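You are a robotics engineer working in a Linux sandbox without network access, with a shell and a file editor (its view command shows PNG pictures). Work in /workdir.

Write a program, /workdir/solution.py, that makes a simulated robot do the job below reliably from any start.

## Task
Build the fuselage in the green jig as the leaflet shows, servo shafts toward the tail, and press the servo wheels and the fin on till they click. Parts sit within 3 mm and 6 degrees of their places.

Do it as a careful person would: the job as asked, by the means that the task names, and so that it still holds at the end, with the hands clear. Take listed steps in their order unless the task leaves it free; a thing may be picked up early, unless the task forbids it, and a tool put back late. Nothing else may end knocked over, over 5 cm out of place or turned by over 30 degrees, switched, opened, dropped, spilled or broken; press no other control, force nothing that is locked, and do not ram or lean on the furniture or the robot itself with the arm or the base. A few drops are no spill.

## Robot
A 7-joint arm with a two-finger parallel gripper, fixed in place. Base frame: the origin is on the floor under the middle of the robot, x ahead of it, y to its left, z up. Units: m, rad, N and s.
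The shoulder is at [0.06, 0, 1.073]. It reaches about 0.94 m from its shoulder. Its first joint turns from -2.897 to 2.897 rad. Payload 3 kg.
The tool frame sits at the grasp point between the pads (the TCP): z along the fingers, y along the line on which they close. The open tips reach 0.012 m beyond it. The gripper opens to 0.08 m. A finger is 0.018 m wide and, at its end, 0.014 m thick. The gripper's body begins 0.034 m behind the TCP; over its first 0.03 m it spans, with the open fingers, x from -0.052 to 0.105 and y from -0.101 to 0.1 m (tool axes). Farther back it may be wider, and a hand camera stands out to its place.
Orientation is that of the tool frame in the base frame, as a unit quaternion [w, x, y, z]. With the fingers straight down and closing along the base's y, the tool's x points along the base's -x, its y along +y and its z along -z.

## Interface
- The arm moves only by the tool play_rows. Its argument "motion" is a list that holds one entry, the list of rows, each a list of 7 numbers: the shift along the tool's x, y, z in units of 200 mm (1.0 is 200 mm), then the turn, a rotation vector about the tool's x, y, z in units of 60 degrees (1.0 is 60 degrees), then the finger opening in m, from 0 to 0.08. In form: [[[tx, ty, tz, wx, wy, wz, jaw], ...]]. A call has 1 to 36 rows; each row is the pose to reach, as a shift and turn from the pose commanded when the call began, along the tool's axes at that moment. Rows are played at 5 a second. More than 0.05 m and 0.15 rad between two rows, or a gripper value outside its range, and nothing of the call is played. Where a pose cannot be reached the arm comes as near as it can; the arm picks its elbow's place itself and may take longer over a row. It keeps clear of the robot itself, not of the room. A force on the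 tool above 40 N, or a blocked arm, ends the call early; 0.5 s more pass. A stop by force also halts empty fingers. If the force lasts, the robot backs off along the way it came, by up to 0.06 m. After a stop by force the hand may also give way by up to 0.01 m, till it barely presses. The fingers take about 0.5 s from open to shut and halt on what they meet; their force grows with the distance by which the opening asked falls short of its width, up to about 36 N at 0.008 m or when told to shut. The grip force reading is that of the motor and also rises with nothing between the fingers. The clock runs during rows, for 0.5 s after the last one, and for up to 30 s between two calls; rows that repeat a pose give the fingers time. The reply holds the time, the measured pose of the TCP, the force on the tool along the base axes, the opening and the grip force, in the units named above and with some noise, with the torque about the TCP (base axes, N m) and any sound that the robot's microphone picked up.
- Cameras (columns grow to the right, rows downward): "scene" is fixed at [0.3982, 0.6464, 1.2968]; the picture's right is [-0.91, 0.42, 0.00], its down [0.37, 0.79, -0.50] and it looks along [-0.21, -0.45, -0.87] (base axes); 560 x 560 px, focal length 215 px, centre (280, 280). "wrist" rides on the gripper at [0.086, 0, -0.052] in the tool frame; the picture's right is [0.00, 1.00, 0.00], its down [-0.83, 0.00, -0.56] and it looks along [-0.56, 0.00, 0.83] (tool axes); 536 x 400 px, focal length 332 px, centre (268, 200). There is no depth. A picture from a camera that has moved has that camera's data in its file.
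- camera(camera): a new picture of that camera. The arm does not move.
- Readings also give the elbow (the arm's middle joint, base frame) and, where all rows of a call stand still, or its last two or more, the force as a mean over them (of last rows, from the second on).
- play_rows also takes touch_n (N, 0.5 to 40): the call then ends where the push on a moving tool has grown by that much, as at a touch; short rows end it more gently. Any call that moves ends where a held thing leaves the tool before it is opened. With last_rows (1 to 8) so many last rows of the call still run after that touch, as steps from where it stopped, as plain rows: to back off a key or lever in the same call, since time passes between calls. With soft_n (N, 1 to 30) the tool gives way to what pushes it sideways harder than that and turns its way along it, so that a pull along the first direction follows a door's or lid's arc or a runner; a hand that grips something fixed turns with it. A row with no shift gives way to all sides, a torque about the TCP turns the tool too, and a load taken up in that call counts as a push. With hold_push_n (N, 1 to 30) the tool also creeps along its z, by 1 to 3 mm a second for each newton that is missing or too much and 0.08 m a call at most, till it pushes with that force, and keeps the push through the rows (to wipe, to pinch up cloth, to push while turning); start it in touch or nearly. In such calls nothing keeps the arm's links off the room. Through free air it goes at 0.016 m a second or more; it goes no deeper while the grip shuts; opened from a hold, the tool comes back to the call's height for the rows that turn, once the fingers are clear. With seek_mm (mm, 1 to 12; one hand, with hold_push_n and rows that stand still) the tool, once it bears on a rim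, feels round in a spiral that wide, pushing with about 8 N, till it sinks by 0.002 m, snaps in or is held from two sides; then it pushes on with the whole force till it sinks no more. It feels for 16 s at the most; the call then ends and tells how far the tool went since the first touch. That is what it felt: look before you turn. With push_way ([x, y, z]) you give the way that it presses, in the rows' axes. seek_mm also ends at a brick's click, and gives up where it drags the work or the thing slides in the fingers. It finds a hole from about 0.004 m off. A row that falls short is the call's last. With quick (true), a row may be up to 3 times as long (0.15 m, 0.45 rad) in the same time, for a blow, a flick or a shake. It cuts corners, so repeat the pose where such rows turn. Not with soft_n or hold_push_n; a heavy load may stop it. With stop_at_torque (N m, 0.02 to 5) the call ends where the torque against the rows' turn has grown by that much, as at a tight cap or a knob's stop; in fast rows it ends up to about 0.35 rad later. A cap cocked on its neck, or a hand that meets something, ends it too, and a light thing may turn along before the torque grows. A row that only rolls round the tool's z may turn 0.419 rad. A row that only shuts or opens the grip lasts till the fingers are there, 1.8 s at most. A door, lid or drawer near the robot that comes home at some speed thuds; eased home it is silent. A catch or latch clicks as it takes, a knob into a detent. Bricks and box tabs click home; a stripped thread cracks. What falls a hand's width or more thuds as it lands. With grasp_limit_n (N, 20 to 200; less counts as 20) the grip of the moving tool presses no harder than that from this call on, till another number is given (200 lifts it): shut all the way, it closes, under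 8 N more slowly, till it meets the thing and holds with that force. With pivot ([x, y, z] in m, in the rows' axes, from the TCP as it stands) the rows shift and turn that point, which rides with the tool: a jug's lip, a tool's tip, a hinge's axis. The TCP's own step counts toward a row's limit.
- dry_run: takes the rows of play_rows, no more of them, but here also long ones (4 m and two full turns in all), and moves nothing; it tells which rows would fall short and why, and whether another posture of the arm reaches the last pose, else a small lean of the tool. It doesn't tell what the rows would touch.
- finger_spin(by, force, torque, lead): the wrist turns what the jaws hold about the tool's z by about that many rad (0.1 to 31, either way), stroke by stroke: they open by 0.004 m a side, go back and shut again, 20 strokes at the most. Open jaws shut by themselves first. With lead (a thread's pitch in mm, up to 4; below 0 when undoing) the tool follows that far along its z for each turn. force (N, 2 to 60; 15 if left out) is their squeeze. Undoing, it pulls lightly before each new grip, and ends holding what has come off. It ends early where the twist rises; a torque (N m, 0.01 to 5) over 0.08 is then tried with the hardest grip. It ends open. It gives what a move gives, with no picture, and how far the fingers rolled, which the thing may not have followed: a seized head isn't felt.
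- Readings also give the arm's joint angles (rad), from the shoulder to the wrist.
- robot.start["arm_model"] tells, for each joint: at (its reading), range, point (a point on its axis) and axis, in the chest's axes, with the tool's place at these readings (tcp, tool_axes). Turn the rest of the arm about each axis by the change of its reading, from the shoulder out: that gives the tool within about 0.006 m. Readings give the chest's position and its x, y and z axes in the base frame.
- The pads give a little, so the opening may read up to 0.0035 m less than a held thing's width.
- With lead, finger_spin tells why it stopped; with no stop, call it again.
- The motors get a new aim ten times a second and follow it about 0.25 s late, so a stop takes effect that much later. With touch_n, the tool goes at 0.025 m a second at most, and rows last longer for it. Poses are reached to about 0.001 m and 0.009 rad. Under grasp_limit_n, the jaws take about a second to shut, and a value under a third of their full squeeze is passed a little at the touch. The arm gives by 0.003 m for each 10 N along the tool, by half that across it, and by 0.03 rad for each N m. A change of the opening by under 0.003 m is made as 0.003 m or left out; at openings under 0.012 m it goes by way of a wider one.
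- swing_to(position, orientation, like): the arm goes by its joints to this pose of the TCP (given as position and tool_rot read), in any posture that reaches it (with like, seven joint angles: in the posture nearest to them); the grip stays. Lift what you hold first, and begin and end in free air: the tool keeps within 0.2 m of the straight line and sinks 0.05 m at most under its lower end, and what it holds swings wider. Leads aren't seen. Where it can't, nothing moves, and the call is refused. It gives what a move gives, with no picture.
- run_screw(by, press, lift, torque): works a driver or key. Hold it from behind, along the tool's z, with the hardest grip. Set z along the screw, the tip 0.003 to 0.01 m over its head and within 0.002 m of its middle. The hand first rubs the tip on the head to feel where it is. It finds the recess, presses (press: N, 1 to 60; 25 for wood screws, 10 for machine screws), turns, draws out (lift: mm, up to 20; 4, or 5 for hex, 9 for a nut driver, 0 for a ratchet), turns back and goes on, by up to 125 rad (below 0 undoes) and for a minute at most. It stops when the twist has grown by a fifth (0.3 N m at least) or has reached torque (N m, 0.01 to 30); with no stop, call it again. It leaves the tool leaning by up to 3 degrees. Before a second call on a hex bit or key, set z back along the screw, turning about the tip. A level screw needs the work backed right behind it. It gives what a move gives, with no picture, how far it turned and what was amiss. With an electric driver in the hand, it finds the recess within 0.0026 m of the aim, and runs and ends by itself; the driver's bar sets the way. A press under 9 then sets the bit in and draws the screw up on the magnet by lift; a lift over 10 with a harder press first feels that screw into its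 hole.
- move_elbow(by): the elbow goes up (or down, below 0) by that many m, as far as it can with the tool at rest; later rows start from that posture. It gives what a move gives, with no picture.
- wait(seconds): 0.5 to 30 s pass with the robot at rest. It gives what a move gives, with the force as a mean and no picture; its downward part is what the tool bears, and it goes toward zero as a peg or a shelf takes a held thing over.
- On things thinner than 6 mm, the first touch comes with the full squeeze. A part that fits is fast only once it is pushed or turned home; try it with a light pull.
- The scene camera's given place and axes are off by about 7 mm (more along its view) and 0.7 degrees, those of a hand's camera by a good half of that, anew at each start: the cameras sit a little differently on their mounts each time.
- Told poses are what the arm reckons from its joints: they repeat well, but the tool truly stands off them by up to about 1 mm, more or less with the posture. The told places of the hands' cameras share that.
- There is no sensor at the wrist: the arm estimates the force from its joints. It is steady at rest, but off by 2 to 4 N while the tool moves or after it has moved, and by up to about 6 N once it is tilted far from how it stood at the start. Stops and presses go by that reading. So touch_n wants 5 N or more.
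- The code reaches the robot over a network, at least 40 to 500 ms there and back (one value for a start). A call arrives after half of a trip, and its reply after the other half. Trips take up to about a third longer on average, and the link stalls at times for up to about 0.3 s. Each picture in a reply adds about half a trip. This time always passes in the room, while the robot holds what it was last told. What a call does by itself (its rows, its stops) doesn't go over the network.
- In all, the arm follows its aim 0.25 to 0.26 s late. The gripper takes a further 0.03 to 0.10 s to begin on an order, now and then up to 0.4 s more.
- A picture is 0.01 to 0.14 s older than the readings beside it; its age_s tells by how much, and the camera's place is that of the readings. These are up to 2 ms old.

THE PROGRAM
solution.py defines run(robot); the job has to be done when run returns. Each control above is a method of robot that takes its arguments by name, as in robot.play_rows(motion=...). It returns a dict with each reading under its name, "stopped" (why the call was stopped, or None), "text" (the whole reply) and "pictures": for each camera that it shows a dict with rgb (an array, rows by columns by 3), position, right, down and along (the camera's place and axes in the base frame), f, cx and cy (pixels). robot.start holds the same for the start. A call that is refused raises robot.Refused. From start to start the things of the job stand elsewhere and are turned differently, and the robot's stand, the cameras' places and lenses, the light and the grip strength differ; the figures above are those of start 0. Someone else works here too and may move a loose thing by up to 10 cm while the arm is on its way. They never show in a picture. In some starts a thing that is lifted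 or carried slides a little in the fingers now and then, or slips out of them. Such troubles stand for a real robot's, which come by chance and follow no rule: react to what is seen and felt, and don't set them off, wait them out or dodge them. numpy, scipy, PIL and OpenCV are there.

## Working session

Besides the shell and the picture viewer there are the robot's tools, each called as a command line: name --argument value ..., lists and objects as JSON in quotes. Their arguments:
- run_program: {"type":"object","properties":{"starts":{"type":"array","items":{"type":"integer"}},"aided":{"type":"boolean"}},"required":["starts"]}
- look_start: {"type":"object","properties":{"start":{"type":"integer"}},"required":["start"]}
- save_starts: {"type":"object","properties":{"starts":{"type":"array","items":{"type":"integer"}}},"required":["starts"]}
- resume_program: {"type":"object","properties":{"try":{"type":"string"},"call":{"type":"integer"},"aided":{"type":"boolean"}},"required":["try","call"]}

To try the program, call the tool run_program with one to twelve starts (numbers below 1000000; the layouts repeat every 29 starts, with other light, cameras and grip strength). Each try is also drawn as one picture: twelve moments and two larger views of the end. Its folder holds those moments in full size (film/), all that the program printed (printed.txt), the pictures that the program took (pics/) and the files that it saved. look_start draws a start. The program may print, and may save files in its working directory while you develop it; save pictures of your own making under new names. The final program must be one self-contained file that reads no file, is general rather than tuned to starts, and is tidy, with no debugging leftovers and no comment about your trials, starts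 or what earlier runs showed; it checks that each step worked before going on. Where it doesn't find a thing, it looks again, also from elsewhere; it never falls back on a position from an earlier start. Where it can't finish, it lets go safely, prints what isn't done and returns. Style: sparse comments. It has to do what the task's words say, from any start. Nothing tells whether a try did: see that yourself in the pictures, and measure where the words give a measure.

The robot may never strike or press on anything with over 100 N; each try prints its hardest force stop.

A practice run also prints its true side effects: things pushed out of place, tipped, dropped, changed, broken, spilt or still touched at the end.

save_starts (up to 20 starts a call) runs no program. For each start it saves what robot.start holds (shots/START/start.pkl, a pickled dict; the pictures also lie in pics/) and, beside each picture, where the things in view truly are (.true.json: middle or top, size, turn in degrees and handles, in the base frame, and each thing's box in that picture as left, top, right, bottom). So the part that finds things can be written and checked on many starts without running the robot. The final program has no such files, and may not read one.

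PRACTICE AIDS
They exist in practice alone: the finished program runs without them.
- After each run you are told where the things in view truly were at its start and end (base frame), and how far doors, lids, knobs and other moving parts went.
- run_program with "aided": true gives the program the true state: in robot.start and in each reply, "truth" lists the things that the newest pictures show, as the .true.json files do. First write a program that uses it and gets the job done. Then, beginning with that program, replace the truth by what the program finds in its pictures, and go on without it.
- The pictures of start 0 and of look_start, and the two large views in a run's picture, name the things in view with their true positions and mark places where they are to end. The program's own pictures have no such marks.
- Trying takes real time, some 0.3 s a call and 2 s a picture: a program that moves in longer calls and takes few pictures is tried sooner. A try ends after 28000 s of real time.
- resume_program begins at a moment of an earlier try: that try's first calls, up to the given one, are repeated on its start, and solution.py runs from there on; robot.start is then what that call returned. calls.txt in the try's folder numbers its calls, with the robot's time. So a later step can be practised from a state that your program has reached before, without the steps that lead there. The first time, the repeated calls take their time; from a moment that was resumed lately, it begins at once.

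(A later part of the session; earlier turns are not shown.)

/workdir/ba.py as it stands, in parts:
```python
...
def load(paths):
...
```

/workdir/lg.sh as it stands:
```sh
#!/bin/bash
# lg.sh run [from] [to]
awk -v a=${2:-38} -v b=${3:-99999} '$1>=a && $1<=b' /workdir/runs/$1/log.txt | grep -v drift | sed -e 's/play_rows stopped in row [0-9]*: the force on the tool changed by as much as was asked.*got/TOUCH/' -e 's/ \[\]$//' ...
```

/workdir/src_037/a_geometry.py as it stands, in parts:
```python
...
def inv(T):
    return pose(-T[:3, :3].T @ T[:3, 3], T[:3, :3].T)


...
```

```bash
cd /workdir && cat src/g_bench.py src/e_arm.py
```

```text
# ---------------------------------------------------------------- moving and looking

# target x and y, distance, azimuth from the robot's side, tilt
SURVEY = [(235, 0, 430, 0, 10), (0, -110, 340, -35, 25), (-40, 110, 380, 20, 15), (200, 150, 380, -20, 25),
          (230, -120, 330, 50, 8), (450, -100, 330, -55, 35), (600, -110, 330, 10, 5), (600, 120, 360, -25, 30),
          (430, 190, 380, 10, 20), (520, 0, 330, 60, 35), (150, 0, 330, 0, 45)]
REVIEW = [(70, 0, 240, -40, 35), (135, 0, 250, 0, 0), (200, 0, 230, 0, 35), (220, 0, 230, 60, 20), (440, 0, 250, -30, 35), (235, 0, 430, 0, 10)]
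LEAFLET_GROUND = np.array([(x, y, min(270, (y - 170) * 1.8)) for x in range(-120, 500, 6) for y in range(170, 430, 6)])


def camera_toward(target, distance, azimuth, tilt):
    axes = turn(EZ, azimuth) @ turn(EY, tilt) @ pose(axes=np.array([-EY, -EX, -EZ]).T)
    return pose(target) @ axes @ shift(z=-distance)


def paths(start, goal, yaw, count=40):
    """Ways from one pose to another, straight and bowed, that turn about the vertical by roughly the yaw."""
    spin = math.atan2(goal[1, 1], goal[0, 1]) - math.atan2(start[1, 1], start[0, 1])
    spin += 2 * math.pi * round((yaw - spin) / (2 * math.pi))
    tilt = rotvec(start[:3, :3].T @ rotation(-spin * EZ) @ goal[:3, :3])
    s = np.linspace(0, 1, count)[:, None]
    bows = [np.zeros(3), *(size * turn(EZ, a)[:3, 0] for size in (60, 140) for a in range(0, 360, 60))]
    for bow, (first, last) in itertools.product(bows, ((0, 1), (0, 0.55), (0.45, 1))):
        share = np.clip((s - first) / (last - first), 0, 1)
        path = np.tile(np.eye(4), (count, 1, 1))
        path[:, :3, :3] = (Rotation.from_rotvec(share * spin * EZ).as_matrix() @ start[:3, :3]
                           @ Rotation.from_rotvec(share * tilt).as_matrix())
        path[:, :3, 3] = start[:3, 3] + s * (goal - start)[:3, 3] + np.sin(math.pi * s) * bow
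        yield path


class Bench:
    """What is known of the table, and the hand's moves over it, in the jig's frame."""

    def __init__(self, robot):
        self.arm = Arm(robot)
        self.parts = kit()
        pictures = robot.start['pictures']
        self.mount = inv(self.arm.pose) @ camera_pose(pictures['wrist'])
        self.jig, _ = spot_jig([View(p, camera_pose(p)) for p in pictures.values()])
        self.drift = np.eye(4)
        self.leaflet = None
        self.failures, self.setbacks = [], 0
        self.held = self.hold = self.grasped = self.least_width = self.taken = None

    @property
    def tool(self):
        return self.drift @ inv(self.jig) @ self.arm.pose

    def told(self, T):
        """A pose as the arm has to be given it."""
        return self.jig @ inv(self.drift) @ T

    def known(self, *without):
        return [p for p in self.parts if p.pose is not None and p is not self.held and p not in without]

    def loose_bodies(self, *without):
        return [(LEAFLET, self.leaflet)] * (self.leaflet is not None) + [(p.shape, p.pose) for p in self.known(*without)]

    def bodies(self, *without):
        return [(FIXTURES, np.eye(4)), *self.loose_bodies(*without)]

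    def room(self, *without, built=0):
        """The room as it is, or as it will be once so many parts are in their places."""
        due = [p for p in self.parts[:built] if not p.placed]
        clouds = [apply(T, shape.cloud) for shape, T in self.bodies(*without, *due)] + [p.cloud(p.goal) for p in due]
        return Room(clouds + [LEAFLET_GROUND] * (self.leaflet is None))

    def limbs_free(self, q):
        return off_walls(apply(inv(self.told(np.eye(4))), self.arm.kinematics.limbs(q)), LIMB_RADIUS)

    def solve(self, tools):
        q, strain = self.arm.kinematics.solve(self.told(tools))
        return q, np.where(self.limbs_free(q), strain, np.inf)

    def effort(self, tools):
        """How hard the arm finds each pose and the air above it. Poses like ones that have failed cost more."""
        q, effort = self.solve(tools)
        tight = np.isfinite(effort) & ((q[:, 3] > 2.6) | (effort > 0.6))
        if tight.any():
            effort[tight] = np.maximum(effort[tight], self.solve(shift(z=100) @ tools[tight])[1])
        for failed in self.failures:
            offset = np.abs(tools - failed)
            effort += 1.5 * ((offset[:, :3, 3].max(1) < 15) & (offset[:, :3, :3].max((1, 2)) < 0.3))
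        return effort

    def outline(self):
        """Points on the hand and on what it holds, in the tool's frame."""
        held = [self.held.cloud(self.hold)[::4]] if self.held else []
        return np.vstack([PALM.cloud[::2], finger_points(self.arm.width)[::6], *held])

    def glide(self, goal, touch=10, pace=40):
        """A straight move that ends at a touch. Tells whether it got there."""
        done = self.arm.follow([self.told(goal)], pace, touch_n=touch)
        self.mind_grip()
        return done

    def mind_grip(self):
        if self.held and (self.arm.width < self.least_width or 'left the tool' in str(self.arm.stopped)):
            part, self.held = self.held, None
            self.arm.set_jaw(self.taken.hold.grip.width + 4)
            part.pose, part.dropped = self.tool @ self.hold, True
            part.pose[2, 3] -= max(self.room(part).gap([part.pose], part.shape.cloud, 0)[0], 0)
            raise Trouble(f'the {part.name} slipped out of the fingers')

    def rise(self, height):
        if height > 0 and not self.glide(shift(z=height) @ self.tool, 20):
            raise Trouble('the hand is caught')

    def travel(self, goal):
        """Goes to a pose through free air, by way of the table's middle if there is no nearer way."""
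        if self.held and self.skim(goal) or self.cross(goal):
            return
        for T in (self.tool, goal):
            self.cross(pose((235, -20, 260), T[:3, :3]))
            if self.cross(goal):
                return
        raise Trouble('no free way for the arm')

    def skim(self, goal):
        """Carries the held part low, so that it has not far to fall. Tells whether there was such a way."""
        room, load = self.room(), self.held.cloud(self.hold)[::5]
        points, change = self.outline(), self.solve(goal[None])[0][0] - self.arm.joints
        ways = []
        for path in paths(self.tool, goal, change[0] - change[6]):
            steps = np.linalg.norm(np.diff(place_all(path, load[::40]), axis=0), axis=2).max(1)
            spans = np.abs(np.subtract.outer(*[np.r_[0, steps.cumsum()]] * 2))
            need = np.maximum(22 - room.gap(path, load, 12), 14 - room.gap(path, PALM.cloud[::2], 15))
            need = np.maximum(need, 14 - room.gap(path, finger_points(self.arm.width)[::6], 12))
            ends = path[[0, -1], 2, 3]
            path[:, 2, 3] = (path[:, 2, 3] + need - np.maximum(spans - 8, 0)).max(1)
            path[:, 2, 3] = np.maximum(path[:, 2, 3], (ends - spans[:, [0, -1]]).max(1))
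            middles = place_all(path, load.mean(0)[None])[:, 0]
            brink = np.maximum(90 - np.minimum(middles[:, :2] - TABLE.low[:2], TABLE.high[:2] - middles[:, :2]).min(1), 0)
            if off_walls(place_all(path, points), 8).all():
                over_fuselage = (np.abs(middles[:, :2] - (135, 0)) < (160, 45)).all(1)
                ways.append((steps @ (40 + middles[:, 2] + 2 * brink + 120 * over_fuselage)[1:], path))
        for _, path in sorted(ways, key=lambda way: way[0])[:12]:
            q, strain = self.solve(path)
            path = self.told(np.array([*path, goal]))
            if np.isfinite(strain).all() and np.abs(np.diff(q, axis=0)).max() < 0.5 and self.arm.reaches(path):
                path = dev_drop(self, path)  # dev
                done = self.arm.follow(path, touch_n=15)
                self.mind_grip()
                if not done:
                    raise Trouble(f'the {self.held.name} met something on its way')
                return True
        log('no low way')  # dev
        return False

    def cross(self, goal):
        """Goes up, across by the joints, and down. Tells whether there was such a way."""
        room, points, kinematics = self.room(), self.outline(), self.arm.kinematics
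        lifts = np.r_[0, 12, 24, 36:400:24]

        def above(T):
            poses = np.array([shift(z=h) @ T for h in lifts])
            q, strain = self.solve(poses)
            return poses, q, np.flatnonzero(room.clear(poses, points) & np.isfinite(strain))

        def free(q0, q1):
            steps = np.linspace(q0, q1, 2 + int(np.abs(q1 - q0).max() / 0.03))
            tools = inv(self.told(np.eye(4))) @ kinematics.forward(steps[1:])[0]
            return room.clear(tools, points).all() and self.limbs_free(steps[len(steps) // 8:]).all()

        ends, q_ends, good_ends = above(goal)
        for rises in range(4):
            _, q_starts, good_starts = above(self.tool)
            q_starts[0] = self.arm.joints
            pairs = sorted(itertools.product({0, *good_starts}, good_ends), key=lambda pair: (rises and pair[0] > 0, sum(pair)))
            up, down = next(((i, j) for i, j in pairs if free(q_starts[i], q_ends[j])), (None, None))
            if not up:
                break
            self.rise(lifts[up] + 4 * (rises + 1))
        if up == 0:
            self.swing(self.told(ends[down]), q_ends[down])
            if down and not self.glide(goal):
                raise Trouble('something is in the way')
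        return up == 0

    def swing(self, goal, joints, most=1.0):
        """Swings in short stretches, since a long one strays from the straight way of the joints."""
        steps = np.linspace(self.arm.joints, joints, 2 + int(np.abs(joints - self.arm.joints).max() / most))[1:]
        for T, q in zip([*self.arm.kinematics.forward(steps)[0][:-1], goal], steps):
            try:
                self.arm.swing(T, q)
            except self.arm.robot.Refused as refusal:
                log('refused', refusal)  # dev
                if most < 0.3:
                    raise Trouble('the arm cannot get there') from refusal
                self.swing(T, q, most / 2)
            self.mind_grip()
            if self.arm.stopped:
                raise Trouble('the swing was stopped')

    def aim_camera(self, marks, distance, azimuth, tilt, *without):
        """Brings the camera to a clear view of some points, about as asked. Returns the azimuth taken."""
        target = (marks.min(0) + marks.max(0)) / 2
        toward = apply(inv(self.jig), self.arm.kinematics.point[0]) - target
        home = math.atan2(toward[1], toward[0]) / DEG
        changes = np.array(list(itertools.product((0, 40, 100), range(-105, 106, 15), (-20, -10, 0, 10, 25))))
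        cameras = np.array([camera_toward(target, *(change + (distance, home + azimuth, tilt))) for change in changes])
        tools = cameras @ inv(self.mount)
        cost = (np.abs(changes) @ (1 / 100, 1 / 70, 1 / 25) + 3 * self.room(*without).hidden(marks, cameras[:, :3, 3])
                + self.effort(tools))
        cost[~self.room().clear(shift(z=-1) @ tools, self.outline())] = np.inf
        if not np.isfinite(cost.min()):
            raise NoView('no place to look from')
        self.travel(tools[cost.argmin()])
        return azimuth + changes[cost.argmin(), 1]

    def fingers(self):
        return [(FINGERS[sign], inv(self.mount) @ shift(y=sign * self.arm.width / 2)) for sign in (-1, 1)]

    def shoot(self):
        self.arm.rest()
        return self.arm.pose, self.arm.picture()

    def register(self, tool, picture):
        """The view, with its camera set right by the fixtures that it shows."""
        camera = inv(self.jig) @ tool @ self.mount
        view = View(picture, camera, self.fingers())
        held = [(self.held.shape, camera @ inv(self.mount) @ self.hold)] if self.held else []
        fit = Fit(FIXTURES, np.eye(4), [view], self.loose_bodies() + held, camera_prior(camera, 0.35, 0.06), (4, 2.5))
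        hand = inv(self.jig) @ tool
        self.drift = inv(fit.pose) if fit.score > 0.45 and apart(hand, fit.pose @ hand)[0] < 1.2 else np.eye(4)
        view.camera = self.drift @ camera
        log('drift', difference(camera, view.camera), fit.score, fit.samples)  # dev
        return view

    def look(self):
        return self.register(*self.shoot())

    def clues(self, views, *without):
        return [Clues(view, self.loose_bodies(*without)) for view in views]

    def tour(self, stations, turned=0):
        shots = []
        for x, y, distance, azimuth, tilt in stations:
            try:
                self.aim_camera(np.array([[x, y, 25.0]]), distance - 20, azimuth + turned, tilt)
                shots.append(self.shoot())
            except Trouble as trouble:
                log('tour', trouble)  # dev
                continue
        return shots

    def views(self, stations, turned=0):
        return [self.register(*shot) for shot in self.tour(stations, turned)]

    def find_jig(self):
        """Finds the jig and the camera's true seat, and returns views of the whole table."""
        self.arm.set_jaw(80)
        self.rise(330 - self.tool[2, 3])
        for turned in (0, 40, -40):
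            shots = self.tour(SURVEY[:1], turned)
            views = [View(picture, camera_pose(picture)) for _, picture in shots]
            self.jig, _ = spot_jig([View(p, camera_pose(p)) for p in [self.arm.picture('scene')] * bool(turned)] + views)
            shots += self.tour(SURVEY[1:], turned)
            jig, mount, score = calibrate(shots, self.jig, self.mount, self.fingers())
            log('calibrated', score, difference(self.mount, mount))  # dev
            if score > 0.4:
                self.jig, self.mount = jig, mount
                return [self.register(*shot) for shot in shots]
        raise Trouble('the jig was not found')

    def take_stock(self, views):
        """Finds the leaflet and every part that is not in its place yet."""
        self.leaflet = spot_leaflet(views)
        clues = self.clues(views, *[p for p in self.parts if not p.placed])
        wanted = sorted([p for p in self.parts if not p.placed], key=lambda p: SEARCH_ORDER.index(p.name))
        last_seen = [p.stands[0] if p.pose is None and p.stands else p.pose for p in wanted]
        for part in wanted:
            part.pose = None
        for part, hint in zip(wanted, last_seen):
            if self.find(part, clues, hint).found:
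                for clue in clues:
                    clue.add([(part.shape, part.pose)])

    def find(self, part, clues, hint=None, sure=0.7):
        """Looks for a part where it is expected, then all over the views. Returns the best sighting."""
        others, room, best = self.bodies(part), self.room(part), None
        if hint is not None:
            best = settle(part.shape, [hint], clues, others, room)
        if best is None or best.quality < sure:
            best = search(part.shape, clues, others, room, [] if best is None else [best.pose])
        if part.name == 'servo wheel':
            if best.quality < 0.7:
                best = max(best, search_table(part.shape, part.faces, clues, others, room), key=lambda seen: seen.quality)
            near = best_views(clues, part.shape, best.pose, 2)
            if dots_shown(best.pose, [clue.view for clue in near], others) < -0.025:
                log('flipped')  # dev
                best = settle(part.shape, [best.pose @ shift(z=14.5) @ turn(EX, 180)], clues, others, room)
        log('find', part.name, best.pose, best.edges, best.colours, best.quality, len(clues))  # dev
        if best.found:
            part.pose = part.tidy(best.pose)
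            if part.labelled and label_upright(part.shape, part.pose, [c.view for c in clues], others) < -0.12 * part.pose[2, 2]:
                part.pose = part.tidy(part.pose @ turn(EY, 180))
            part.prior = adjoint(inv(best.pose) @ part.pose).T @ best.prior @ adjoint(inv(best.pose) @ part.pose)
        return best

    def near_views(self, part, guess, variant):
        views, azimuth = [], (-35, -75, 45, 5, 85)[variant % 5]
        for tilt in (35, 22):
            try:
                azimuth = self.aim_camera(part.marks(guess), 160 + 0.35 * part.size, azimuth, tilt, part)
            except NoView:
                break
            azimuth += 70 if azimuth < 0 else -70
            views.append(self.look())
        return views

    def inspect(self, part):
        """Measures a part from two near views, which it returns. Looks ever farther afield if it is gone."""
        guess, clues, misses, part.dropped = part.pose, [], 0, False
        x, y = (235, 0) if guess is None else apply(guess, part.shape.middle)[:2]
        for effort in range(9):
            views = [] if guess is None else self.near_views(part, guess, effort + self.setbacks)
            if views:
                clues += self.clues(views, part)
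                seen = self.find(part, clues[-len(views):], guess, 0.7 if part.size > 70 else np.inf)
                note('inspect', self, views, part, seen.pose)  # dev
                moved = np.linalg.norm(apply(seen.pose, part.shape.middle) - apply(guess, part.shape.middle))
                if seen.found and moved < 25:
                    return views
                if seen.found:
                    guess = seen.pose
                    continue
            misses += 1
            if misses % 3 == 0 or not clues:
                views = self.views(SURVEY, 10 * misses * (-1) ** misses)
                self.take_stock(views)
                clues, guess = self.clues([c.view for c in clues] + views, part), part.pose
                note('stock', self, views, part, guess)  # dev
            elif misses == 1:
                views = self.views([(x, y, 300, azimuth, 20) for azimuth in (-70, 0, 70)])
                clues += self.clues(views, part)
            if misses % 3 or guess is None:
                guess = self.find(part, clues).pose
                note('wide', self, views * (misses == 1), part, guess)  # dev
        raise Trouble(f'the {part.name} was not found')


# ---------------------------------------------------------------- the arm

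class Trouble(Exception):
    """A step did not work; the caller looks again and retries."""


class NoView(Trouble):
    """The camera cannot be brought to see something."""


class Kinematics:
    """The arm's joints, for choosing poses that it reaches with ease."""

    def __init__(self, start):
        model = start['arm_model']
        chest = pose(np.array(start['chest position']) * 1000, np.array(start['chest axes']).T)
        self.rest = np.array(model['at'])
        self.limits = np.array(model['range']).T
        self.point = apply(chest, np.array(model['point']) * 1000)
        self.axis = unit(np.array(model['axis']) @ chest[:3, :3].T)
        self.tool = chest @ pose(np.array(model['tcp']) * 1000, np.array(model['tool_axes']).T)

    def chain(self, q):
        """Tool poses, joint axes and points on them, for rows of joint angles."""
        R, p = np.tile(np.eye(3), (len(q), 1, 1)), np.zeros((len(q), 3))
        axes, points = [], []
        for axis, point, angle in zip(self.axis, self.point, (q - self.rest).T):
            axes.append(R @ axis)
            points.append(R @ point + p)
            R = R @ Rotation.from_rotvec(angle[:, None] * axis).as_matrix()
            p = points[-1] - R @ point
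        T = np.tile(np.eye(4), (len(q), 1, 1))
        T[:, :3, :3], T[:, :3, 3] = R @ self.tool[:3, :3], R @ self.tool[:3, 3] + p
        return T, np.stack(axes, 1), np.stack(points, 1)

    def forward(self, q):
        """Tool poses and Jacobians (m, rad)."""
        T, axes, points = self.chain(q)
        levers = T[:, None, :3, 3] - points
        return T, np.concatenate([np.cross(axes, levers / 1000), axes], 2).transpose(0, 2, 1)

    def limbs(self, q):
        """The middles of four balls that cover the elbow and the forearm's end."""
        _, axes, points = self.chain(q)
        return points[:, [3, 3, 5, 5]] + axes[:, [3, 3, 5, 5]] * np.array([-55, 55, 0, 70])[:, None]

    def solve(self, goals):
        """Elbow-up joint angles for each pose, and how strained they are (inf: out of reach)."""
        goals = np.array(goals)
        wrist = goals[:, :3, 3] - 200 * goals[:, :3, 2] - self.point[0]
        q = np.tile([0, 0.3, 0, 1.9, 0, 0.9, 0], (len(goals), 1))
        q[:, 0] = np.arctan2(wrist[:, 1], wrist[:, 0])
        middle = self.limits[:, 6].mean()
        roll = q[:, 0] - np.arctan2(-goals[:, 0, 1], goals[:, 1, 1])
        q[:, 6] = (roll - middle + math.pi) % (2 * math.pi) - math.pi + middle
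        for step in range(24):
            T, J = self.forward(q)
            twist = Rotation.from_matrix(goals[:, :3, :3] @ T[:, :3, :3].transpose(0, 2, 1)).as_rotvec()
            error = np.c_[(goals[:, :3, 3] - T[:, :3, 3]) / 1000, twist]
            inverse = J.transpose(0, 2, 1) @ np.linalg.inv(J @ J.transpose(0, 2, 1) + 3e-4 * np.eye(6))
            ease = -q * np.array([0, 0, 0.5, 0, 0.15, 0, 0]) * (step < 18)
            change = ease + (inverse @ (error[..., None] - J @ ease[..., None]))[..., 0]
            q += change / np.maximum(1, np.abs(change).max(1, keepdims=True) / 0.5)
            q[:, 3] = np.maximum(q[:, 3], 0.55)
        room = np.minimum(q - self.limits[0], self.limits[1] - q).min(1)
        strain = (4 * np.maximum(0.3 - room, 0) + 2 * np.maximum(1.0 - q[:, 3], 0) + 5 * np.maximum(q[:, 3] - 2.8, 0)
                  + 2 * np.maximum(0.3 - q[:, 5], 0) + np.maximum(np.abs(q[:, 4]) - 0.7, 0))
        reached = (np.abs(error[:, :3]).max(1) < 0.001) & (np.abs(twist).max(1) < 0.004) & (room > 0.05)
        return q, np.where(reached & (np.abs(q[:, 2]) < 0.7) & (np.abs(q[:, 4]) < 1.5), strain, np.inf)


class Arm:
    """The robot's controls, in mm and with poses in the base frame."""

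    def __init__(self, robot):
        self.robot = robot
        self.kinematics = Kinematics(robot.start)
        self.snaps = 0
        self.read(robot.start)
        self.aim, self.jaw = self.pose, min(self.width, 80.0)

    def read(self, reply):
        w, x, y, z = reply['tool_rot']
        self.pose = pose(np.array(reply['position']) * 1000, Rotation.from_quat([x, y, z, w]).as_matrix())
        self.joints = np.array(reply['joint angles'])
        self.force = np.array(reply['wrist_force'])
        self.width = reply['width'] * 1000
        self.stopped = reply['stopped']
        self.snaps += any(word in str(reply.get('heard')) for word in ('snap', 'click'))

    def rows(self, poses):
        steps = [difference(self.aim, T) for T in poses]
        for before, step in zip(steps, steps[1:]):
            if np.linalg.norm(step[3:] - before[3:]) > math.pi:
                step[3:] -= 2 * math.pi * unit(step[3:])
        return [[*map(float, s[:3] / 200), *map(float, s[3:] / (60 * DEG)), self.jaw / 1000] for s in steps]

    def play(self, poses, **options):
        self.read(self.robot.play_rows(motion=[self.rows(poses)], **options))
        self.follow_aim(self.pose if 'hold_push_n' in options else poses[-1])

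    def follow_aim(self, aim):
        """Rows count from the commanded pose, about which the arm comes to rest with some play."""
        lost = self.stopped or (np.array(apart(aim, self.pose)) > (1.4, 0.6)).any()
        self.aim = self.pose if lost else nudged(aim, 0.15 * difference(aim, self.pose))

    def reaches(self, poses):
        picks = np.unique(np.linspace(0, len(poses) - 1, 30).round().astype(int))
        try:
            return 'would fall short' not in self.robot.dry_run(motion=[self.rows([poses[i] for i in picks])])['text']
        except self.robot.Refused:
            return False

    def follow(self, path, pace=40, **options):
        """Moves through the poses, with up to pace mm a row. Tells whether nothing stopped it."""
        path = list(path)
        while path:
            rows, here = [], self.aim
            while path and len(rows) < 34 and apart(self.aim, here)[1] < 140:
                step = difference(here, path[0])
                n = math.ceil(max(np.linalg.norm(step[:3]) / pace, np.linalg.norm(step[3:]) / min(0.13, pace / 200), 1e-6))
                here = nudged(here, step / n)
                rows.append(here)
                if n == 1:
                    path.pop(0)
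            self.play(rows + rows[-1:] * (not options), **options)
            if self.stopped:
                return False
        return True

    def set_jaw(self, mm, **options):
        self.jaw = float(np.clip(mm, 0, 80))
        self.play([self.aim] * 3, **options)

    def rest(self, seconds=0.5):
        self.read(self.robot.wait(seconds=seconds))

    def swing(self, goal, joints):
        x, y, z, w = map(float, Rotation.from_matrix(goal[:3, :3]).as_quat())
        self.read(self.robot.swing_to(position=list(map(float, goal[:3, 3] / 1000)), orientation=[w, x, y, z],
                                      like=list(map(float, joints))))
        self.follow_aim(goal)

    def picture(self, camera='wrist'):
        return self.robot.camera(camera=camera)['pictures'][camera]


def camera_pose(picture):
    axes = np.array([picture['right'], picture['down'], picture['along']]).T
    return pose(np.array(picture['position']) * 1000, Rotation.from_matrix(axes).as_matrix())


# ---------------------------------------------------------------- the hand

DOWN = pose(axes=np.diag([1.0, -1.0, -1.0]))
TIP = 12.0
CRUISE = 75
LIMB_RADIUS = 70


def finger(sign):
    pad = rect(0, 14, -9, 10.5)
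    shank = [(9, -9), (14, -9), (26, -25), (26, -37), (13, -37), (13, -20)]
    return Shape([Prism('hand', 'x', -9.5, 9.5, np.multiply(pad, (sign, 1))),
                  Prism('hand', 'x', -10.5, 10.5, np.multiply(shank, (sign, 1)))], 8)


FINGERS = {sign: finger(sign) for sign in (-1, 1)}
PALM = Shape([box('hand', -24, 24, -102, 102, -70, -35), box('hand', -33, 33, -103, 103, -105, -70),
              box('hand', -52.5, -24, -19, 19, -75, -44.5),
              Prism('hand', 'y', -17, 17, [(24, -57), (78, -57), (96, -47.5), (110, -67), (110, -100), (24, -100)]),
              post('hand', 0, 0, 55, -140, -105, 10), post('hand', 0, 0, 95, -260, -140, 12)], 9)
FINGER_SKIN = Shape([box('hand', -9, 9, 0, 14, -9, TIP), box('hand', -10, 10, 6, 20, -17, -9),
                     box('hand', -10.5, 10.5, 10, 26, -35, -17)], 3).cloud
PALM_HULL = np.vstack([PALM.corners, PALM.cloud[::25]])


def finger_points(jaw):
    one = FINGER_SKIN + (0, jaw / 2, 0)
    return np.vstack([one, one * (1, -1, 1)])


def off_walls(points, margin):
    """Per set of points: whether it keeps this far from the two walls and from the workbench beside the table."""
    x, y, z = np.moveaxis(points, -1, 0)
    by_bench = (x > WORKBENCH_EDGE - margin) & (z < WORKBENCH_TOP + margin)
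    return ((x > TABLE.low[0] + margin) & (y < TABLE.high[1] - margin) & ~by_bench).all(-1)


class Room:
    """Heights of things on the table, for keeping the hand clear of them."""

    def __init__(self, clouds):
        points = np.vstack(clouds)
        self.corner = np.floor(points[:, :2].min(0)) - 40
        self.cells = (points[:, :2].max(0) + 40 - self.corner).astype(int)
        heights = np.zeros(self.cells, np.float32)
        np.maximum.at(heights, self.index(points), points[:, 2].astype(np.float32))
        self.widened = {0: heights}

    def index(self, points):
        cell = np.clip((points[..., :2] - self.corner + 0.5).astype(int), 0, self.cells - 1)
        return cell[..., 0], cell[..., 1]

    def height(self, points, margin):
        if margin not in self.widened:
            self.widened[margin] = cv2.dilate(self.widened[0], np.ones((2 * margin + 1,) * 2, np.uint8))
        return self.widened[margin][self.index(points)]

    def gap(self, poses, points, margin, floor=0):
        """Per pose: how far the points stay above all that is within the margin of them."""
        gaps = [np.zeros(0)]
        for k in range(0, len(poses), 500):
            placed = place_all(poses[k:k + 500], points)
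            gaps.append((placed[..., 2] - np.maximum(self.height(placed, margin), floor)).min(1))
        return np.concatenate(gaps)

    def clear(self, poses, points):
        """Per pose: whether the points are in free air, where the arm may move fast."""
        return (self.gap(poses, points, 15, CRUISE) > 12) & off_walls(place_all(poses, points), 8)

    def hidden(self, points, eyes):
        """Per eye: the share of its points that lie behind something."""
        shares = np.zeros((len(eyes), points.shape[-2]), bool)
        for part_way in np.linspace(0.04, 0.8, 70):
            sight = points + part_way * (eyes[:, None] - points)
            shares |= sight[..., 2] < self.height(sight, 2)
        return shares.mean(1)
```

```bash
cd /workdir && sed -n 658,670p runs/037_start218/calls.txt | cut -c1-260; python3 - <<'E'
import pickle,sys
sys.path.insert(0,'.')
from dev import *
s=pickle.load(open('runs/037_start218/state0667.pkl','rb')) if False else None
E
ls runs/037_start218 | tail -22; W=200 ./lg.sh 037_start218 667 675; cat src/z_dev.py
```

```text
658 1156.6 s play_rows
659 1158.0 s play_rows
660 1159.1 s wait
661 1160.8 s play_rows
662 1161.1 s dry_run
663 1177.2 s play_rows
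664 1178.6 s play_rows
665 1180.1 s play_rows
666 1182.0 s play_rows
667 1183.1 s wait
668 1185.2 s swing_to
669 1186.3 s wait
670 1186.5 s camera
solution.py
state0041.pkl
state0078.pkl
state0121.pkl
state0157.pkl
state0193.pkl
state0231.pkl
state0269.pkl
state0305.pkl
state0342.pkl
state0406.pkl
state0459.pkl
state0527.pkl
state0568.pkl
state0605.pkl
state0644.pkl
state0667.pkl
state0846.pkl
state1065.pkl
state1241.pkl
state1452.pkl
state1648.pkl
667 ===== 13 servo wheel clock 1183.10 cpu 78.66 real 849.73
674 find servo wheel (180.7 145.5 9.0|-73.0 0 -180.0) .40 .01 .40 2
import os, pickle, time, glob, traceback
_ST = {'robot': None, 'pics': 0, 't0': time.time(), 'on': False}
import warnings; warnings.simplefilter('ignore')
def _fmt(a):
    if isinstance(a, np.ndarray) and a.shape == (4, 4):
        return '(%.1f %.1f %.1f|%.1f %.1f %.1f)' % (*a[:3, 3], *Rotation.from_matrix(a[:3, :3]).as_euler('ZYX', degrees=True))
    if isinstance(a, np.ndarray) and a.shape == (6,):
        return '[%.1f %.1f %.1f|%.1f %.1f %.1f]' % (*a[:3], *a[3:] / DEG)
    if isinstance(a, np.ndarray): return str(a.round(1).tolist())
    if isinstance(a, (float, np.floating)): return '%.2f' % a
    if isinstance(a, tuple): return '(' + ' '.join(map(_fmt, a)) + ')'
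    return str(a).replace('\n', ' / ')
def log(*a):
    if _ST['on']:
        with open('log.txt', 'a') as f: f.write('%d %s\n' % (_ST['robot'].calls, ' '.join(map(_fmt, a))))
def note(label, bench, views, part, at=None):
    if not _ST['on']: return
    rec = dict(label=label, call=_ST['robot'].calls, part=bench.parts.index(part), leaflet=bench.leaflet, mount=bench.mount, jig=bench.jig,
               poses=[p.pose if p is not part or at is None else at for p in bench.parts], hold=bench.hold if bench.held else None, grasped=getattr(bench, 'grasped', None), tool=bench.tool,
               views=[(cv2.imencode('.png', v.rgb)[1], v.f, v.centre, v.camera, [T for s, T in v.hand]) for v in views])
    with open('notes.pkl', 'ab') as f: pickle.dump(rec, f)
class _Spy:
    def __init__(s, robot): s.r, s.calls, s.start, s.Refused, s.clock, s.truth = robot, 0, robot.start, robot.Refused, 0, None
    def __getattr__(s, name):
        def call(**k):
            s.calls += 1
            r = getattr(s.r, name)(**k); s.clock = r.get('clock', s.clock)
            if r.get('truth') is not None:
                s.truth = r['truth']
                with open('truth.pkl', 'ab') as f: pickle.dump((s.calls, r['truth']), f)
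            why = (r.get('stopped') or '').split(':', 1)[-1].split(';')[0].strip()
            why = 'TOUCH' if 'as much as was asked' in why else why[:70]
            if why or r.get('heard'): log('!!', name, why, r.get('heard') or '')
            return r
        return call
def checkpoint(b, part):
    b.arm.rest()
    r = _ST['robot']
    log('=====', b.parts.index(part), part.name, 'clock', r.clock, 'cpu', time.process_time(), 'real', time.time() - _ST['t0'])
    st = dict(calls=r.calls, clock=r.clock, pos=b.arm.pose, kin=dict(b.arm.kinematics.__dict__), jaw=b.arm.jaw,
              bench={k: getattr(b, k) for k in ('mount', 'jig', 'drift', 'leaflet')}, parts=[(p.pose, p.placed) for p in b.parts], clicked=[p.clicked for p in b.parts])
    pickle.dump(st, open('state%04d.pkl' % r.calls, 'wb'))
    _ST['n'] = _ST.get('n', 0) + 1
    if not os.path.exists('/workdir/DROP') and _ST['n'] > 42 or time.time() - _ST['t0'] > 6000: log('GIVE UP'); raise _Stop
    if os.path.exists('/workdir/STOP') and eval(open('/workdir/STOP').read(), dict(i=b.parts.index(part), c=r.calls)): raise _Stop
_RNG = np.random.default_rng(os.getpid())
def dev_drop(b, path):
    if not os.path.exists('/workdir/DROP') or not _ST['on']: return path
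    i = b.parts.index(b.held); n = _ST.setdefault('drops', {}).get(i, 0)
    if _RNG.random() >= eval(open('/workdir/DROP').read(), dict(i=i, n=n)): return path
    _ST['drops'][i] = n + 1
    k = int(_RNG.random() * (len(path) - 1)) + 1
    high = np.flatnonzero(path[:, 2, 3] > b.told(b.taken.target @ inv(b.hold))[2, 3] + _RNG.uniform(40, 70))
    if len(high) and _RNG.random() < 0.6: k = high[0] + 1
    b.arm.follow(path[:k], touch_n=15); b.mind_grip()
    log('DROP', b.held.name, b.tool @ b.hold, 'from', b.held.cloud(b.tool @ b.hold)[:, 2].min())
    b.arm.set_jaw(b.arm.width + 5); b.arm.rest(); b.arm.set_jaw(0); b.mind_grip()
    return path[k:]
class _Stop(BaseException): pass
def restore(robot):
    spy = _ST['robot'] = _Spy(robot); _ST['on'] = True
    if robot.start.get('clock', 0) < 1: return Builder(spy)
    for f in sorted(glob.glob('/workdir/runs/*/state*.pkl'))[::-1]:
        st = pickle.load(open(f, 'rb'))
        if abs(st['clock'] - robot.start['clock']) < 1.0 and np.abs(st['pos'][:3, 3] - np.array(robot.start['position']) * 1000).max() < 0.35: break
    else: raise RuntimeError('no state')
    b = Builder.__new__(Builder); b.arm = Arm.__new__(Arm); b.arm.robot = spy; spy.calls = st['calls']
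    b.arm.kinematics = Kinematics.__new__(Kinematics); b.arm.kinematics.__dict__.update(st['kin']); b.arm.snaps = 0; b.arm.read(robot.start); b.arm.jaw = st['jaw']; b.arm.aim = b.arm.pose
    b.__dict__.update(st['bench']); b.parts = kit(); b.held = b.hold = b.taken = None; b.failures, b.setbacks = [], 0
    for p, (T, placed) in zip(b.parts, st['parts']): p.pose, p.placed = T, placed
    for p, c in zip(b.parts, st.get('clicked', [p.placed for p in b.parts])): p.clicked = c
    return b
def dev_build(b):
    if b.leaflet is None: b.take_stock(b.find_jig())
    if os.path.exists('/workdir/DROP'):
        try:
            for part in b.parts:
                b.setbacks = 0
                if any(not p.placed for p in b.parts if p.name in part.rests_on) and part.name != 'side': continue
                for _ in range(9):
                    if part.placed or b.setbacks > 3: break
                    checkpoint(b, part); b.attempt(b.advance, part)
                if not part.placed: log('FAILED', part.name)
        except _Stop: pass
        log('RESULT', [p.name for p in b.parts if not p.placed]); return True
    try: m = b.build(); log('RESULT', [p.name for p in m]); print('RESULT', [p.name for p in m])
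    except _Stop: pass
    return True
```

View /workdir/runs/037_start218/film.png

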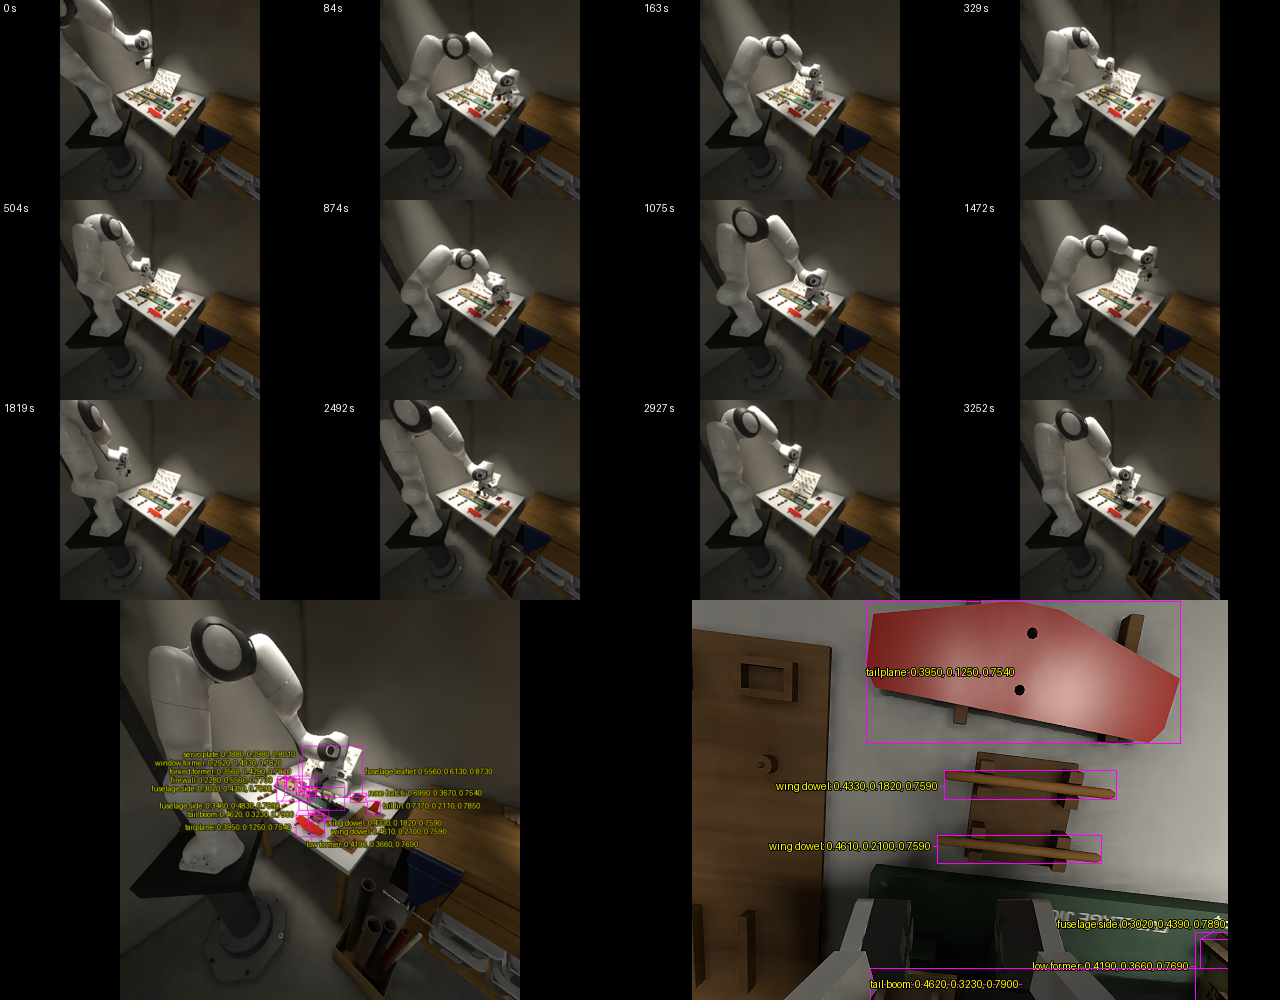

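```bash
cd /workdir && python3 - <<'E'
import pickle, numpy as np
st=pickle.load(open('runs/037_start218/state0667.pkl','rb'))
print(st['parts'][13][0].round(1))
print((np.linalg.inv(st['bench']['jig'])@st['pos']).round(1))
E
grep -h -B3 -A0 "slipped" runs/03[167]_*/log.txt | grep -E "slipped" | sed 's/.*TROUBLE//' | sort | uniq -c | sort -rn
```

```text
[[  1.   -0.   -0.  261.1]
 [  0.    1.    0.  -38.3]
 [  0.   -0.    1.   60.4]
 [  0.    0.    0.    1. ]]
[[ -0.5  -0.9   0.  261.8]
 [ -0.9   0.5  -0.  -38.3]
 [  0.   -0.   -1.  137.2]
 [  0.    0.    0.    1. ]]
     22  the dowel slipped out of the fingers 
     21  the servo wheel slipped out of the fingers 
     15  the servo slipped out of the fingers 
     14  the hatch slipped out of the fingers 
     12  the tailplane slipped out of the fingers 
     11  the servo plate slipped out of the fingers 
      9  the fin slipped out of the fingers 
      6  the boom slipped out of the fingers 
      2  the side slipped out of the fingers 
      2  the forked former slipped out of the fingers 
      1  the receiver slipped out of the fingers 
      1  the battery slipped out of the fingers 
```

```bash
cd /workdir && for s in 203 206 216 210 214; do echo "#### $s"; W=170 ./lg.sh 037_start$s | grep -B9 -A3 -E "TROUBLE.*(free way|caught|met something)|!! .*(force|Force)" | cut -c1-170 | head -64; done
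```

```text
#### 203
733 ===== 14 dowel clock 1353.30 cpu 116.69 real 998.25
740 find dowel (409.9 -80.6 19.4|-89.8 4.0 -.5) .62 .75 .92 2
751 squared 252 0 66.00 [.9, 0, -.6]
765 squared 39 0 66.00 [.8, -1.4, -.1]
767 plan dowel (107.0 0 72.0|0 0 0) (0 46.5 3.0|-90.0 -10.0 180.0) 6 20.00 28.00 False None 1.47 1.87
773 pre-grasp .69 .82 [-.1 -.1 .1|-.3 0 -.4]
775 down False False 22.30 [.2, 0, -.2] [0 .1 .3|.2 .2 -.1]
777 gripped 4.70 6 [.2, .1, -.1] [0 0 .3|.2 .2 -.1]
778 no low way
782 TROUBLE no free way for the arm 
787   firm .72 .82 slid .37 .92 25.26
787   slant [0 -.1 0|0 .9 0]
787 in hand False [.1 -.1 0|0 0 0]
#### 206
325 centre [.2, -.1, 0]
335 check low former .59 .67 [.1 -.9 -.1|-.6 -.4 -.2]
336 ===== 6 side clock 616.90 cpu 64.23 real 537.20
343 find side (122.1 -145.3 5.9|5.0 -.1 .1) .68 .68 .95 2
343 plan side (135.0 31.0 16.0|0 0 0) (-20.0 0 58.0|0 -10.0 180.0) 3 17.00 17.00 False None .84 1.22
348 pre-grasp .58 .60 [.1 .5 -.3|.2 .2 .1]
350 down False False 63.24 [.3, -.4, 1.9] [.1 .4 -.4|0 -.1 0]
352 gripped 2.70 3 [-.8, -1.5, 1.9] [.1 .1 -.3|.1 0 .2]
353 !! play_rows TOUCH 
353 TROUBLE the hand is caught 
358   firm .63 .46 slid .71 .36 5.37
358 in hand False [0 -.3 0|.6 .1 -.2]
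360 !! play_rows TOUCH 
#### 216
335 centre [.1, 0, 0]
343 check side .64 .49 [.2 .2 -.4|.1 -.1 -.2]
344 ===== 7 side clock 598.40 cpu 65.45 real 568.57
351 find side (118.2 -160.3 5.4|-5.1 .2 .3) .70 .78 1.01 2
351 plan side (135.0 -31.0 16.0|0 0 0) (-20.0 0 58.0|0 -10.0 180.0) 3 17.00 17.00 False None .84 1.21
356 pre-grasp .67 .73 [-.2 0 -.1|-.2 -.6 0]
358 down False False 63.47 [-1.0, .3, 0] [-.1 0 .2|0 .1 -.1]
360 gripped 2.70 3 [-.7, .3, -.1] [-.1 -.1 .2|0 .2 -.1]
361 !! play_rows TOUCH 
361 TROUBLE the hand is caught 
363 !! play_rows TOUCH 
363 TROUBLE again the side met something on its way
368   firm .80 .39 slid .80 .54 2.17
368 in hand False [0 .1 -.1|.1 .4 .3]
370 !! play_rows TOUCH 
#### 210
452 loose .71 [-25.5, 17.7, 11.5] 50.90 [-.5 -.6 1.2|-.3 .5 -.1]
453 loose 1.56 [-22.6, 18.2, 11.0] 50.90 [-.4 -1.5 1.4|-.4 -.3 .3]
454 loose 2.33 [-22.8, 19.4, 11.8] 51.10 [-.9 -2.2 1.4|-.4 .1 -.4]
455 loose 2.97 [-23.3, 20.8, 14.2] 51.10 [-.9 -2.9 1.3|-.4 -.2 0]
456 loose 3.46 [-22.7, 20.1, 14.0] 51.10 [-1.0 -3.4 1.3|-.1 .1 0]
457 loose 3.96 [-21.8, 20.1, 15.5] 51.10 [-1.0 -3.9 1.3|-.1 0 0]
458 loose 4.31 [-21.6, 21.3, 17.3] 51.10 [-1.2 -4.2 1.3|-.2 -.2 0]
459 loose 4.60 [-21.9, 22.6, 16.8] 51.10 [-1.1 -4.5 1.1|.1 -.1 .1]
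460 loose 4.95 [-20.7, 23.2, 18.2] 51.10 [-1.2 -4.8 1.1|0 0 .1]
461 !! play_rows the force on the tool passed its limit at 40 N (the readings are from  
461 loose 5.02 [-.6, -2.0, 4.2] 51.10 [-1.1 -4.9 1.3|0 0 .4]
462 loose 6.15 [-24.1, 18.6, 10.5] 51.40 [-1.8 -6.0 1.7|-1.1 .4 -.1]
463 loose 6.65 [-23.2, 21.4, 9.5] 51.40 [-1.8 -6.5 1.4|-.4 -.2 0]
464 loose 7.07 [-21.3, 21.3, 10.3] 51.40 [-1.8 -6.9 1.2|-.2 -.1 -.1]
465 loose 7.57 [-19.1, 23.5, 11.2] 51.40 [-1.8 -7.4 1.2|-.3 -.2 .1]
466 loose 8.06 [-18.1, 24.8, 12.0] 51.40 [-1.9 -7.9 1.0|0 .1 0]
467 loose 8.41 [-18.2, 24.6, 13.8] 51.40 [-1.8 -8.3 .9|.1 -.3 .3]
468 loose 8.91 [-16.6, 26.8, 14.7] 51.40 [-1.6 -8.8 1.1|.2 -.2 0]
469 !! play_rows the force on the tool passed its limit at 41 N (the readings are from  
469 loose 8.98 [-1.0, .4, 2.6] 51.40 [-1.3 -8.9 1.1|-.1 0 .7]
470 loose 10.32 [-16.3, 26.1, 7.0] 51.80 [-5.4 -9.8 1.8|-1.1 0 -.7]
471 loose 10.75 [-16.6, 26.7, 4.7] 51.60 [-2.2 -10.6 1.2|-.1 0 .5]
472 loose 12.73 [-12.8, 26.7, 1.7] 51.60 [-.7 -12.7 1.4|-.3 0 -.4]
473 loose 14.07 [-19.0, 24.1, 14.3] 51.60 [-1.5 -14.0 1.1|.1 .1 .1]
474 loose 14.71 [-18.9, 23.0, 12.6] 51.60 [-1.5 -14.6 1.2|0 -.3 -.1]
475 loose 15.41 [-19.5, 23.0, 14.9] 51.60 [-1.6 -15.3 1.3|0 -.3 -.1]
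476 loose 16.26 [-20.0, 24.3, 16.4] 51.80 [-1.7 -16.2 1.2|0 0 -.4]
477 loose 16.83 [-21.1, 21.6, 19.1] 51.80 [-1.7 -16.7 1.1|.1 -.1 -.3]
478 loose 17.96 [-21.5, 22.0, 21.8] 51.60 [-1.8 -17.9 1.5|-.3 0 .4]
479 loose 18.46 [-21.3, 21.8, 21.4] 51.60 [-2.1 -18.3 1.4|-.1 .1 0]
480 !! play_rows the force on the tool passed its limit at 40 N (the readings are from  
480 loose 18.60 [-2.1, 2.1, 2.8] 51.40 [-2.1 -18.5 1.5|-.4 .2 .5]
481 loose 19.80 [-23.7, 17.9, 10.7] 51.60 [-3.0 -19.6 1.6|-.8 .5 -.5]
482 loose 21.43 [-21.6, 20.4, 11.4] 51.60 [-3.0 -21.2 1.5|-.4 -.2 .1]
483 loose 22.27 [-21.2, 22.7, 11.2] 51.80 [-3.2 -22.1 1.4|-.2 -.1 -.3]
484 loose 23.33 [-19.2, 23.7, 11.8] 51.80 [-3.2 -23.1 1.1|0 -.1 .3]
485 loose 24.54 [-17.3, 24.2, 13.1] 51.80 [-3.1 -24.3 1.2|.1 -.2 .3]
486 loose 26.09 [-18.1, 24.0, 15.0] 52.10 [-3.1 -25.9 1.4|0 .1 0]
487 loose 27.86 [-17.0, 24.9, 17.3] 52.30 [-3.4 -27.6 1.4|.2 -.4 -.3]
488 !! play_rows the force on the tool passed its limit at 40 N (the readings are from  
488 loose 33.02 [3.5, -2.1, 1.8] 51.40 [-2.7 -32.9 .6|.4 -.2 -.3]
489 loose 112.85 [1.3, -2.5, 1.8] 51.40 [-11.9 -112.2 3.4|0 .1 0]
495   firm .40 .81 slid .50 .80 3.47
#### 214
203 lined up [.3 .7 .6|0 -.2 .1]
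205 pushed -.07 [-1.6, -3.0, 1.3] [.2 -.2 .1|0 -.2 .1]
205 centre [.2, -.2, 0]
215 check receiver .55 .55 [-.6 .9 .2|-1.1 .2 .3]
216 ===== 2 firewall clock 482.90 cpu 78.59 real 450.86
223 find firewall (96.9 103.9 3.8|90.1 1.6 .2) .51 .55 .73 2
223 plan firewall (0 0 5.0|0 0 0) (0 -22.0 47.0|90.0 10.0 180.0) 3 17.00 25.00 False None .86 1.37
228 pre-grasp .49 .33 [-1.0 .2 .2|-.3 1.5 0]
230 down False False 51.86 [-.6, -.4, .6] [0 .3 .4|0 .1 -.2]
231 !! play_rows the force on the tool passed its limit at 40 N (the readings are from  
232 gripped 3.10 3 [-1.6, -.8, -.6] [.3 .3 .9|-.3 .3 -.1]
238   firm .57 .55 slid .33 .53 13.44
238 in hand False [.1 .2 0|0 .2 0]
```

```bash
cd /workdir && W=170 ./lg.sh 037_start206 350 400; echo; W=170 ./lg.sh 037_start216 358 410; echo; W=170 ./lg.sh 037_start203 777 830; sed -n 350,362p runs/037_start206/calls.txt
```

```text
350 down False False 63.24 [.3, -.4, 1.9] [.1 .4 -.4|0 -.1 0]
352 gripped 2.70 3 [-.8, -1.5, 1.9] [.1 .1 -.3|.1 0 .2]
353 !! play_rows TOUCH 
353 TROUBLE the hand is caught 
358   firm .63 .46 slid .71 .36 5.37
358 in hand False [0 -.3 0|.6 .1 -.2]
360 !! play_rows TOUCH 
360 set down [-.3 -.4 0|-.3 .2 -.1]
364 ===== 6 side clock 673.90 cpu 69.49 real 585.74
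373 find side (205.1 159.2 -.7|-.4 -.1 0) .72 .86 1.06 2
373 plan side (135.0 31.0 16.0|0 0 0) (20.0 0 58.0|0 10.0 180.0) 3 17.00 17.00 False None .75 1.06
379 pre-grasp .81 .54 [0 .1 .1|.2 -.2 0]
381 down False False 57.74 [-.3, -.3, .3] [.3 .1 .2|-.2 -.3 .1]
383 gripped 2.70 3 [-.4, -.2, .3] [.3 .1 0|-.2 -.3 .1]
389   firm .72 .31 slid .70 .39 1.60
389 in hand False [.1 -.3 -.1|.7 .1 .2]
389 base firewall .47 [0 .2 .3|.4 0 -.1]
389 base window former .61 [-.1 .2 -.1|.2 -.1 .1]
389 base forked former .58 [.1 .3 -.1|0 -.3 -.1]
389 base low former .00 [.1 -.9 -.1|-.6 -.4 -.2]
392   firm .65 .43 slid .67 .42 .76
392 in hand False [.1 -.3 0|.7 0 .2]
392 base firewall .44 [.2 .3 .2|.4 0 -.1]
392 base window former .53 [.1 -.1 -.2|.3 -.3 .2]
392 base forked former .60 [0 -.3 -.3|.2 -.5 -.2]
392 base low former .00 [.1 -.9 -.1|-.6 -.4 -.2]
393 lined up [-.6 -.6 -.4|.1 -.2 .1]
395 pushed -.69 [1.5, .9, 0] [.1 -.3 .7|.1 -.1 .1]
395 centre [.1, -.1, 0]

358 down False False 63.47 [-1.0, .3, 0] [-.1 0 .2|0 .1 -.1]
360 gripped 2.70 3 [-.7, .3, -.1] [-.1 -.1 .2|0 .2 -.1]
361 !! play_rows TOUCH 
361 TROUBLE the hand is caught 
363 !! play_rows TOUCH 
363 TROUBLE again the side met something on its way
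368   firm .80 .39 slid .80 .54 2.17
368 in hand False [0 .1 -.1|.1 .4 .3]
370 !! play_rows TOUCH 
370 set down [-.7 -.7 -.3|-.2 .3 -.2]
375 ===== 7 side clock 666.50 cpu 72.08 real 631.74
382 find side (280.9 70.4 -.1|179.9 0 -.1) .63 .68 .91 2
382 plan side (135.0 -31.0 16.0|0 0 0) (0 0 58.0|0 0 180.0) 3 17.00 17.00 False None .65 .95
388 pre-grasp .74 .57 [.3 -.2 -.2|-.2 -.1 0]
390 down False False 57.61 [-2.4, .8, -1.6] [.2 -.2 -.3|-.1 0 0]
392 gripped 2.60 3 [-1.9, .6, -1.4] [.3 -.2 -.3|-.1 0 0]
398   firm .56 .47 slid .56 .55 3.30
398 in hand False [.2 -.1 .1|-.2 0 .1]
398 base firewall .59 [.3 .4 -.2|.1 -.1 0]
398 base window former .53 [.5 .3 0|0 -.4 -.1]
398 base forked former .57 [.2 .1 .1|-.1 -.2 -.3]
398 base low former .00 [-.1 -.8 -.1|-.8 -.2 -.3]
401   firm .58 .46 slid .59 .47 .21
401 in hand False [.2 -.3 0|.4 0 .3]
401 base firewall .73 [.3 .4 -.2|.1 -.1 0]
401 base window former .58 [.3 .5 -.1|0 -.3 0]
401 base forked former .58 [.3 0 .1|-.1 -.3 -.3]
401 base low former .00 [-.1 -.8 -.1|-.8 -.2 -.3]
402 lined up [-.3 -.4 -.3|-.2 .1 -.1]
403 !! play_rows TOUCH 
403 pushed -.24 [-2.6, 0, 1.5] [.7 -.3 .2|-.1 .2 -.1]
403 centre [-.8, -.3, 0]

777 gripped 4.70 6 [.2, .1, -.1] [0 0 .3|.2 .2 -.1]
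778 no low way
782 TROUBLE no free way for the arm 
787   firm .72 .82 slid .37 .92 25.26
787   slant [0 -.1 0|0 .9 0]
787 in hand False [.1 -.1 0|0 0 0]
789 !! play_rows TOUCH 
789 set down [.7 0 -.6|.3 -.1 .1]
793 ===== 14 dowel clock 1458.70 cpu 119.89 real 1052.91
803 find dowel (410.3 -79.6 19.5|90.0 -2.0 .3) .64 .75 .94 2
815 squared 252 0 66.00 [.4, -2.0, 0]
829 squared 39 0 66.00 [1.2, -.6, -1.0]
350 635.7 s play_rows
351 637.2 s play_rows
352 638.4 s wait
353 639.8 s play_rows
354 643.6 s dry_run
355 657.4 s play_rows
356 661.7 s play_rows
357 662.9 s wait
358 663.1 s camera
359 664.4 s play_rows
360 667.5 s play_rows
361 669.0 s play_rows
362 670.8 s play_rows
```

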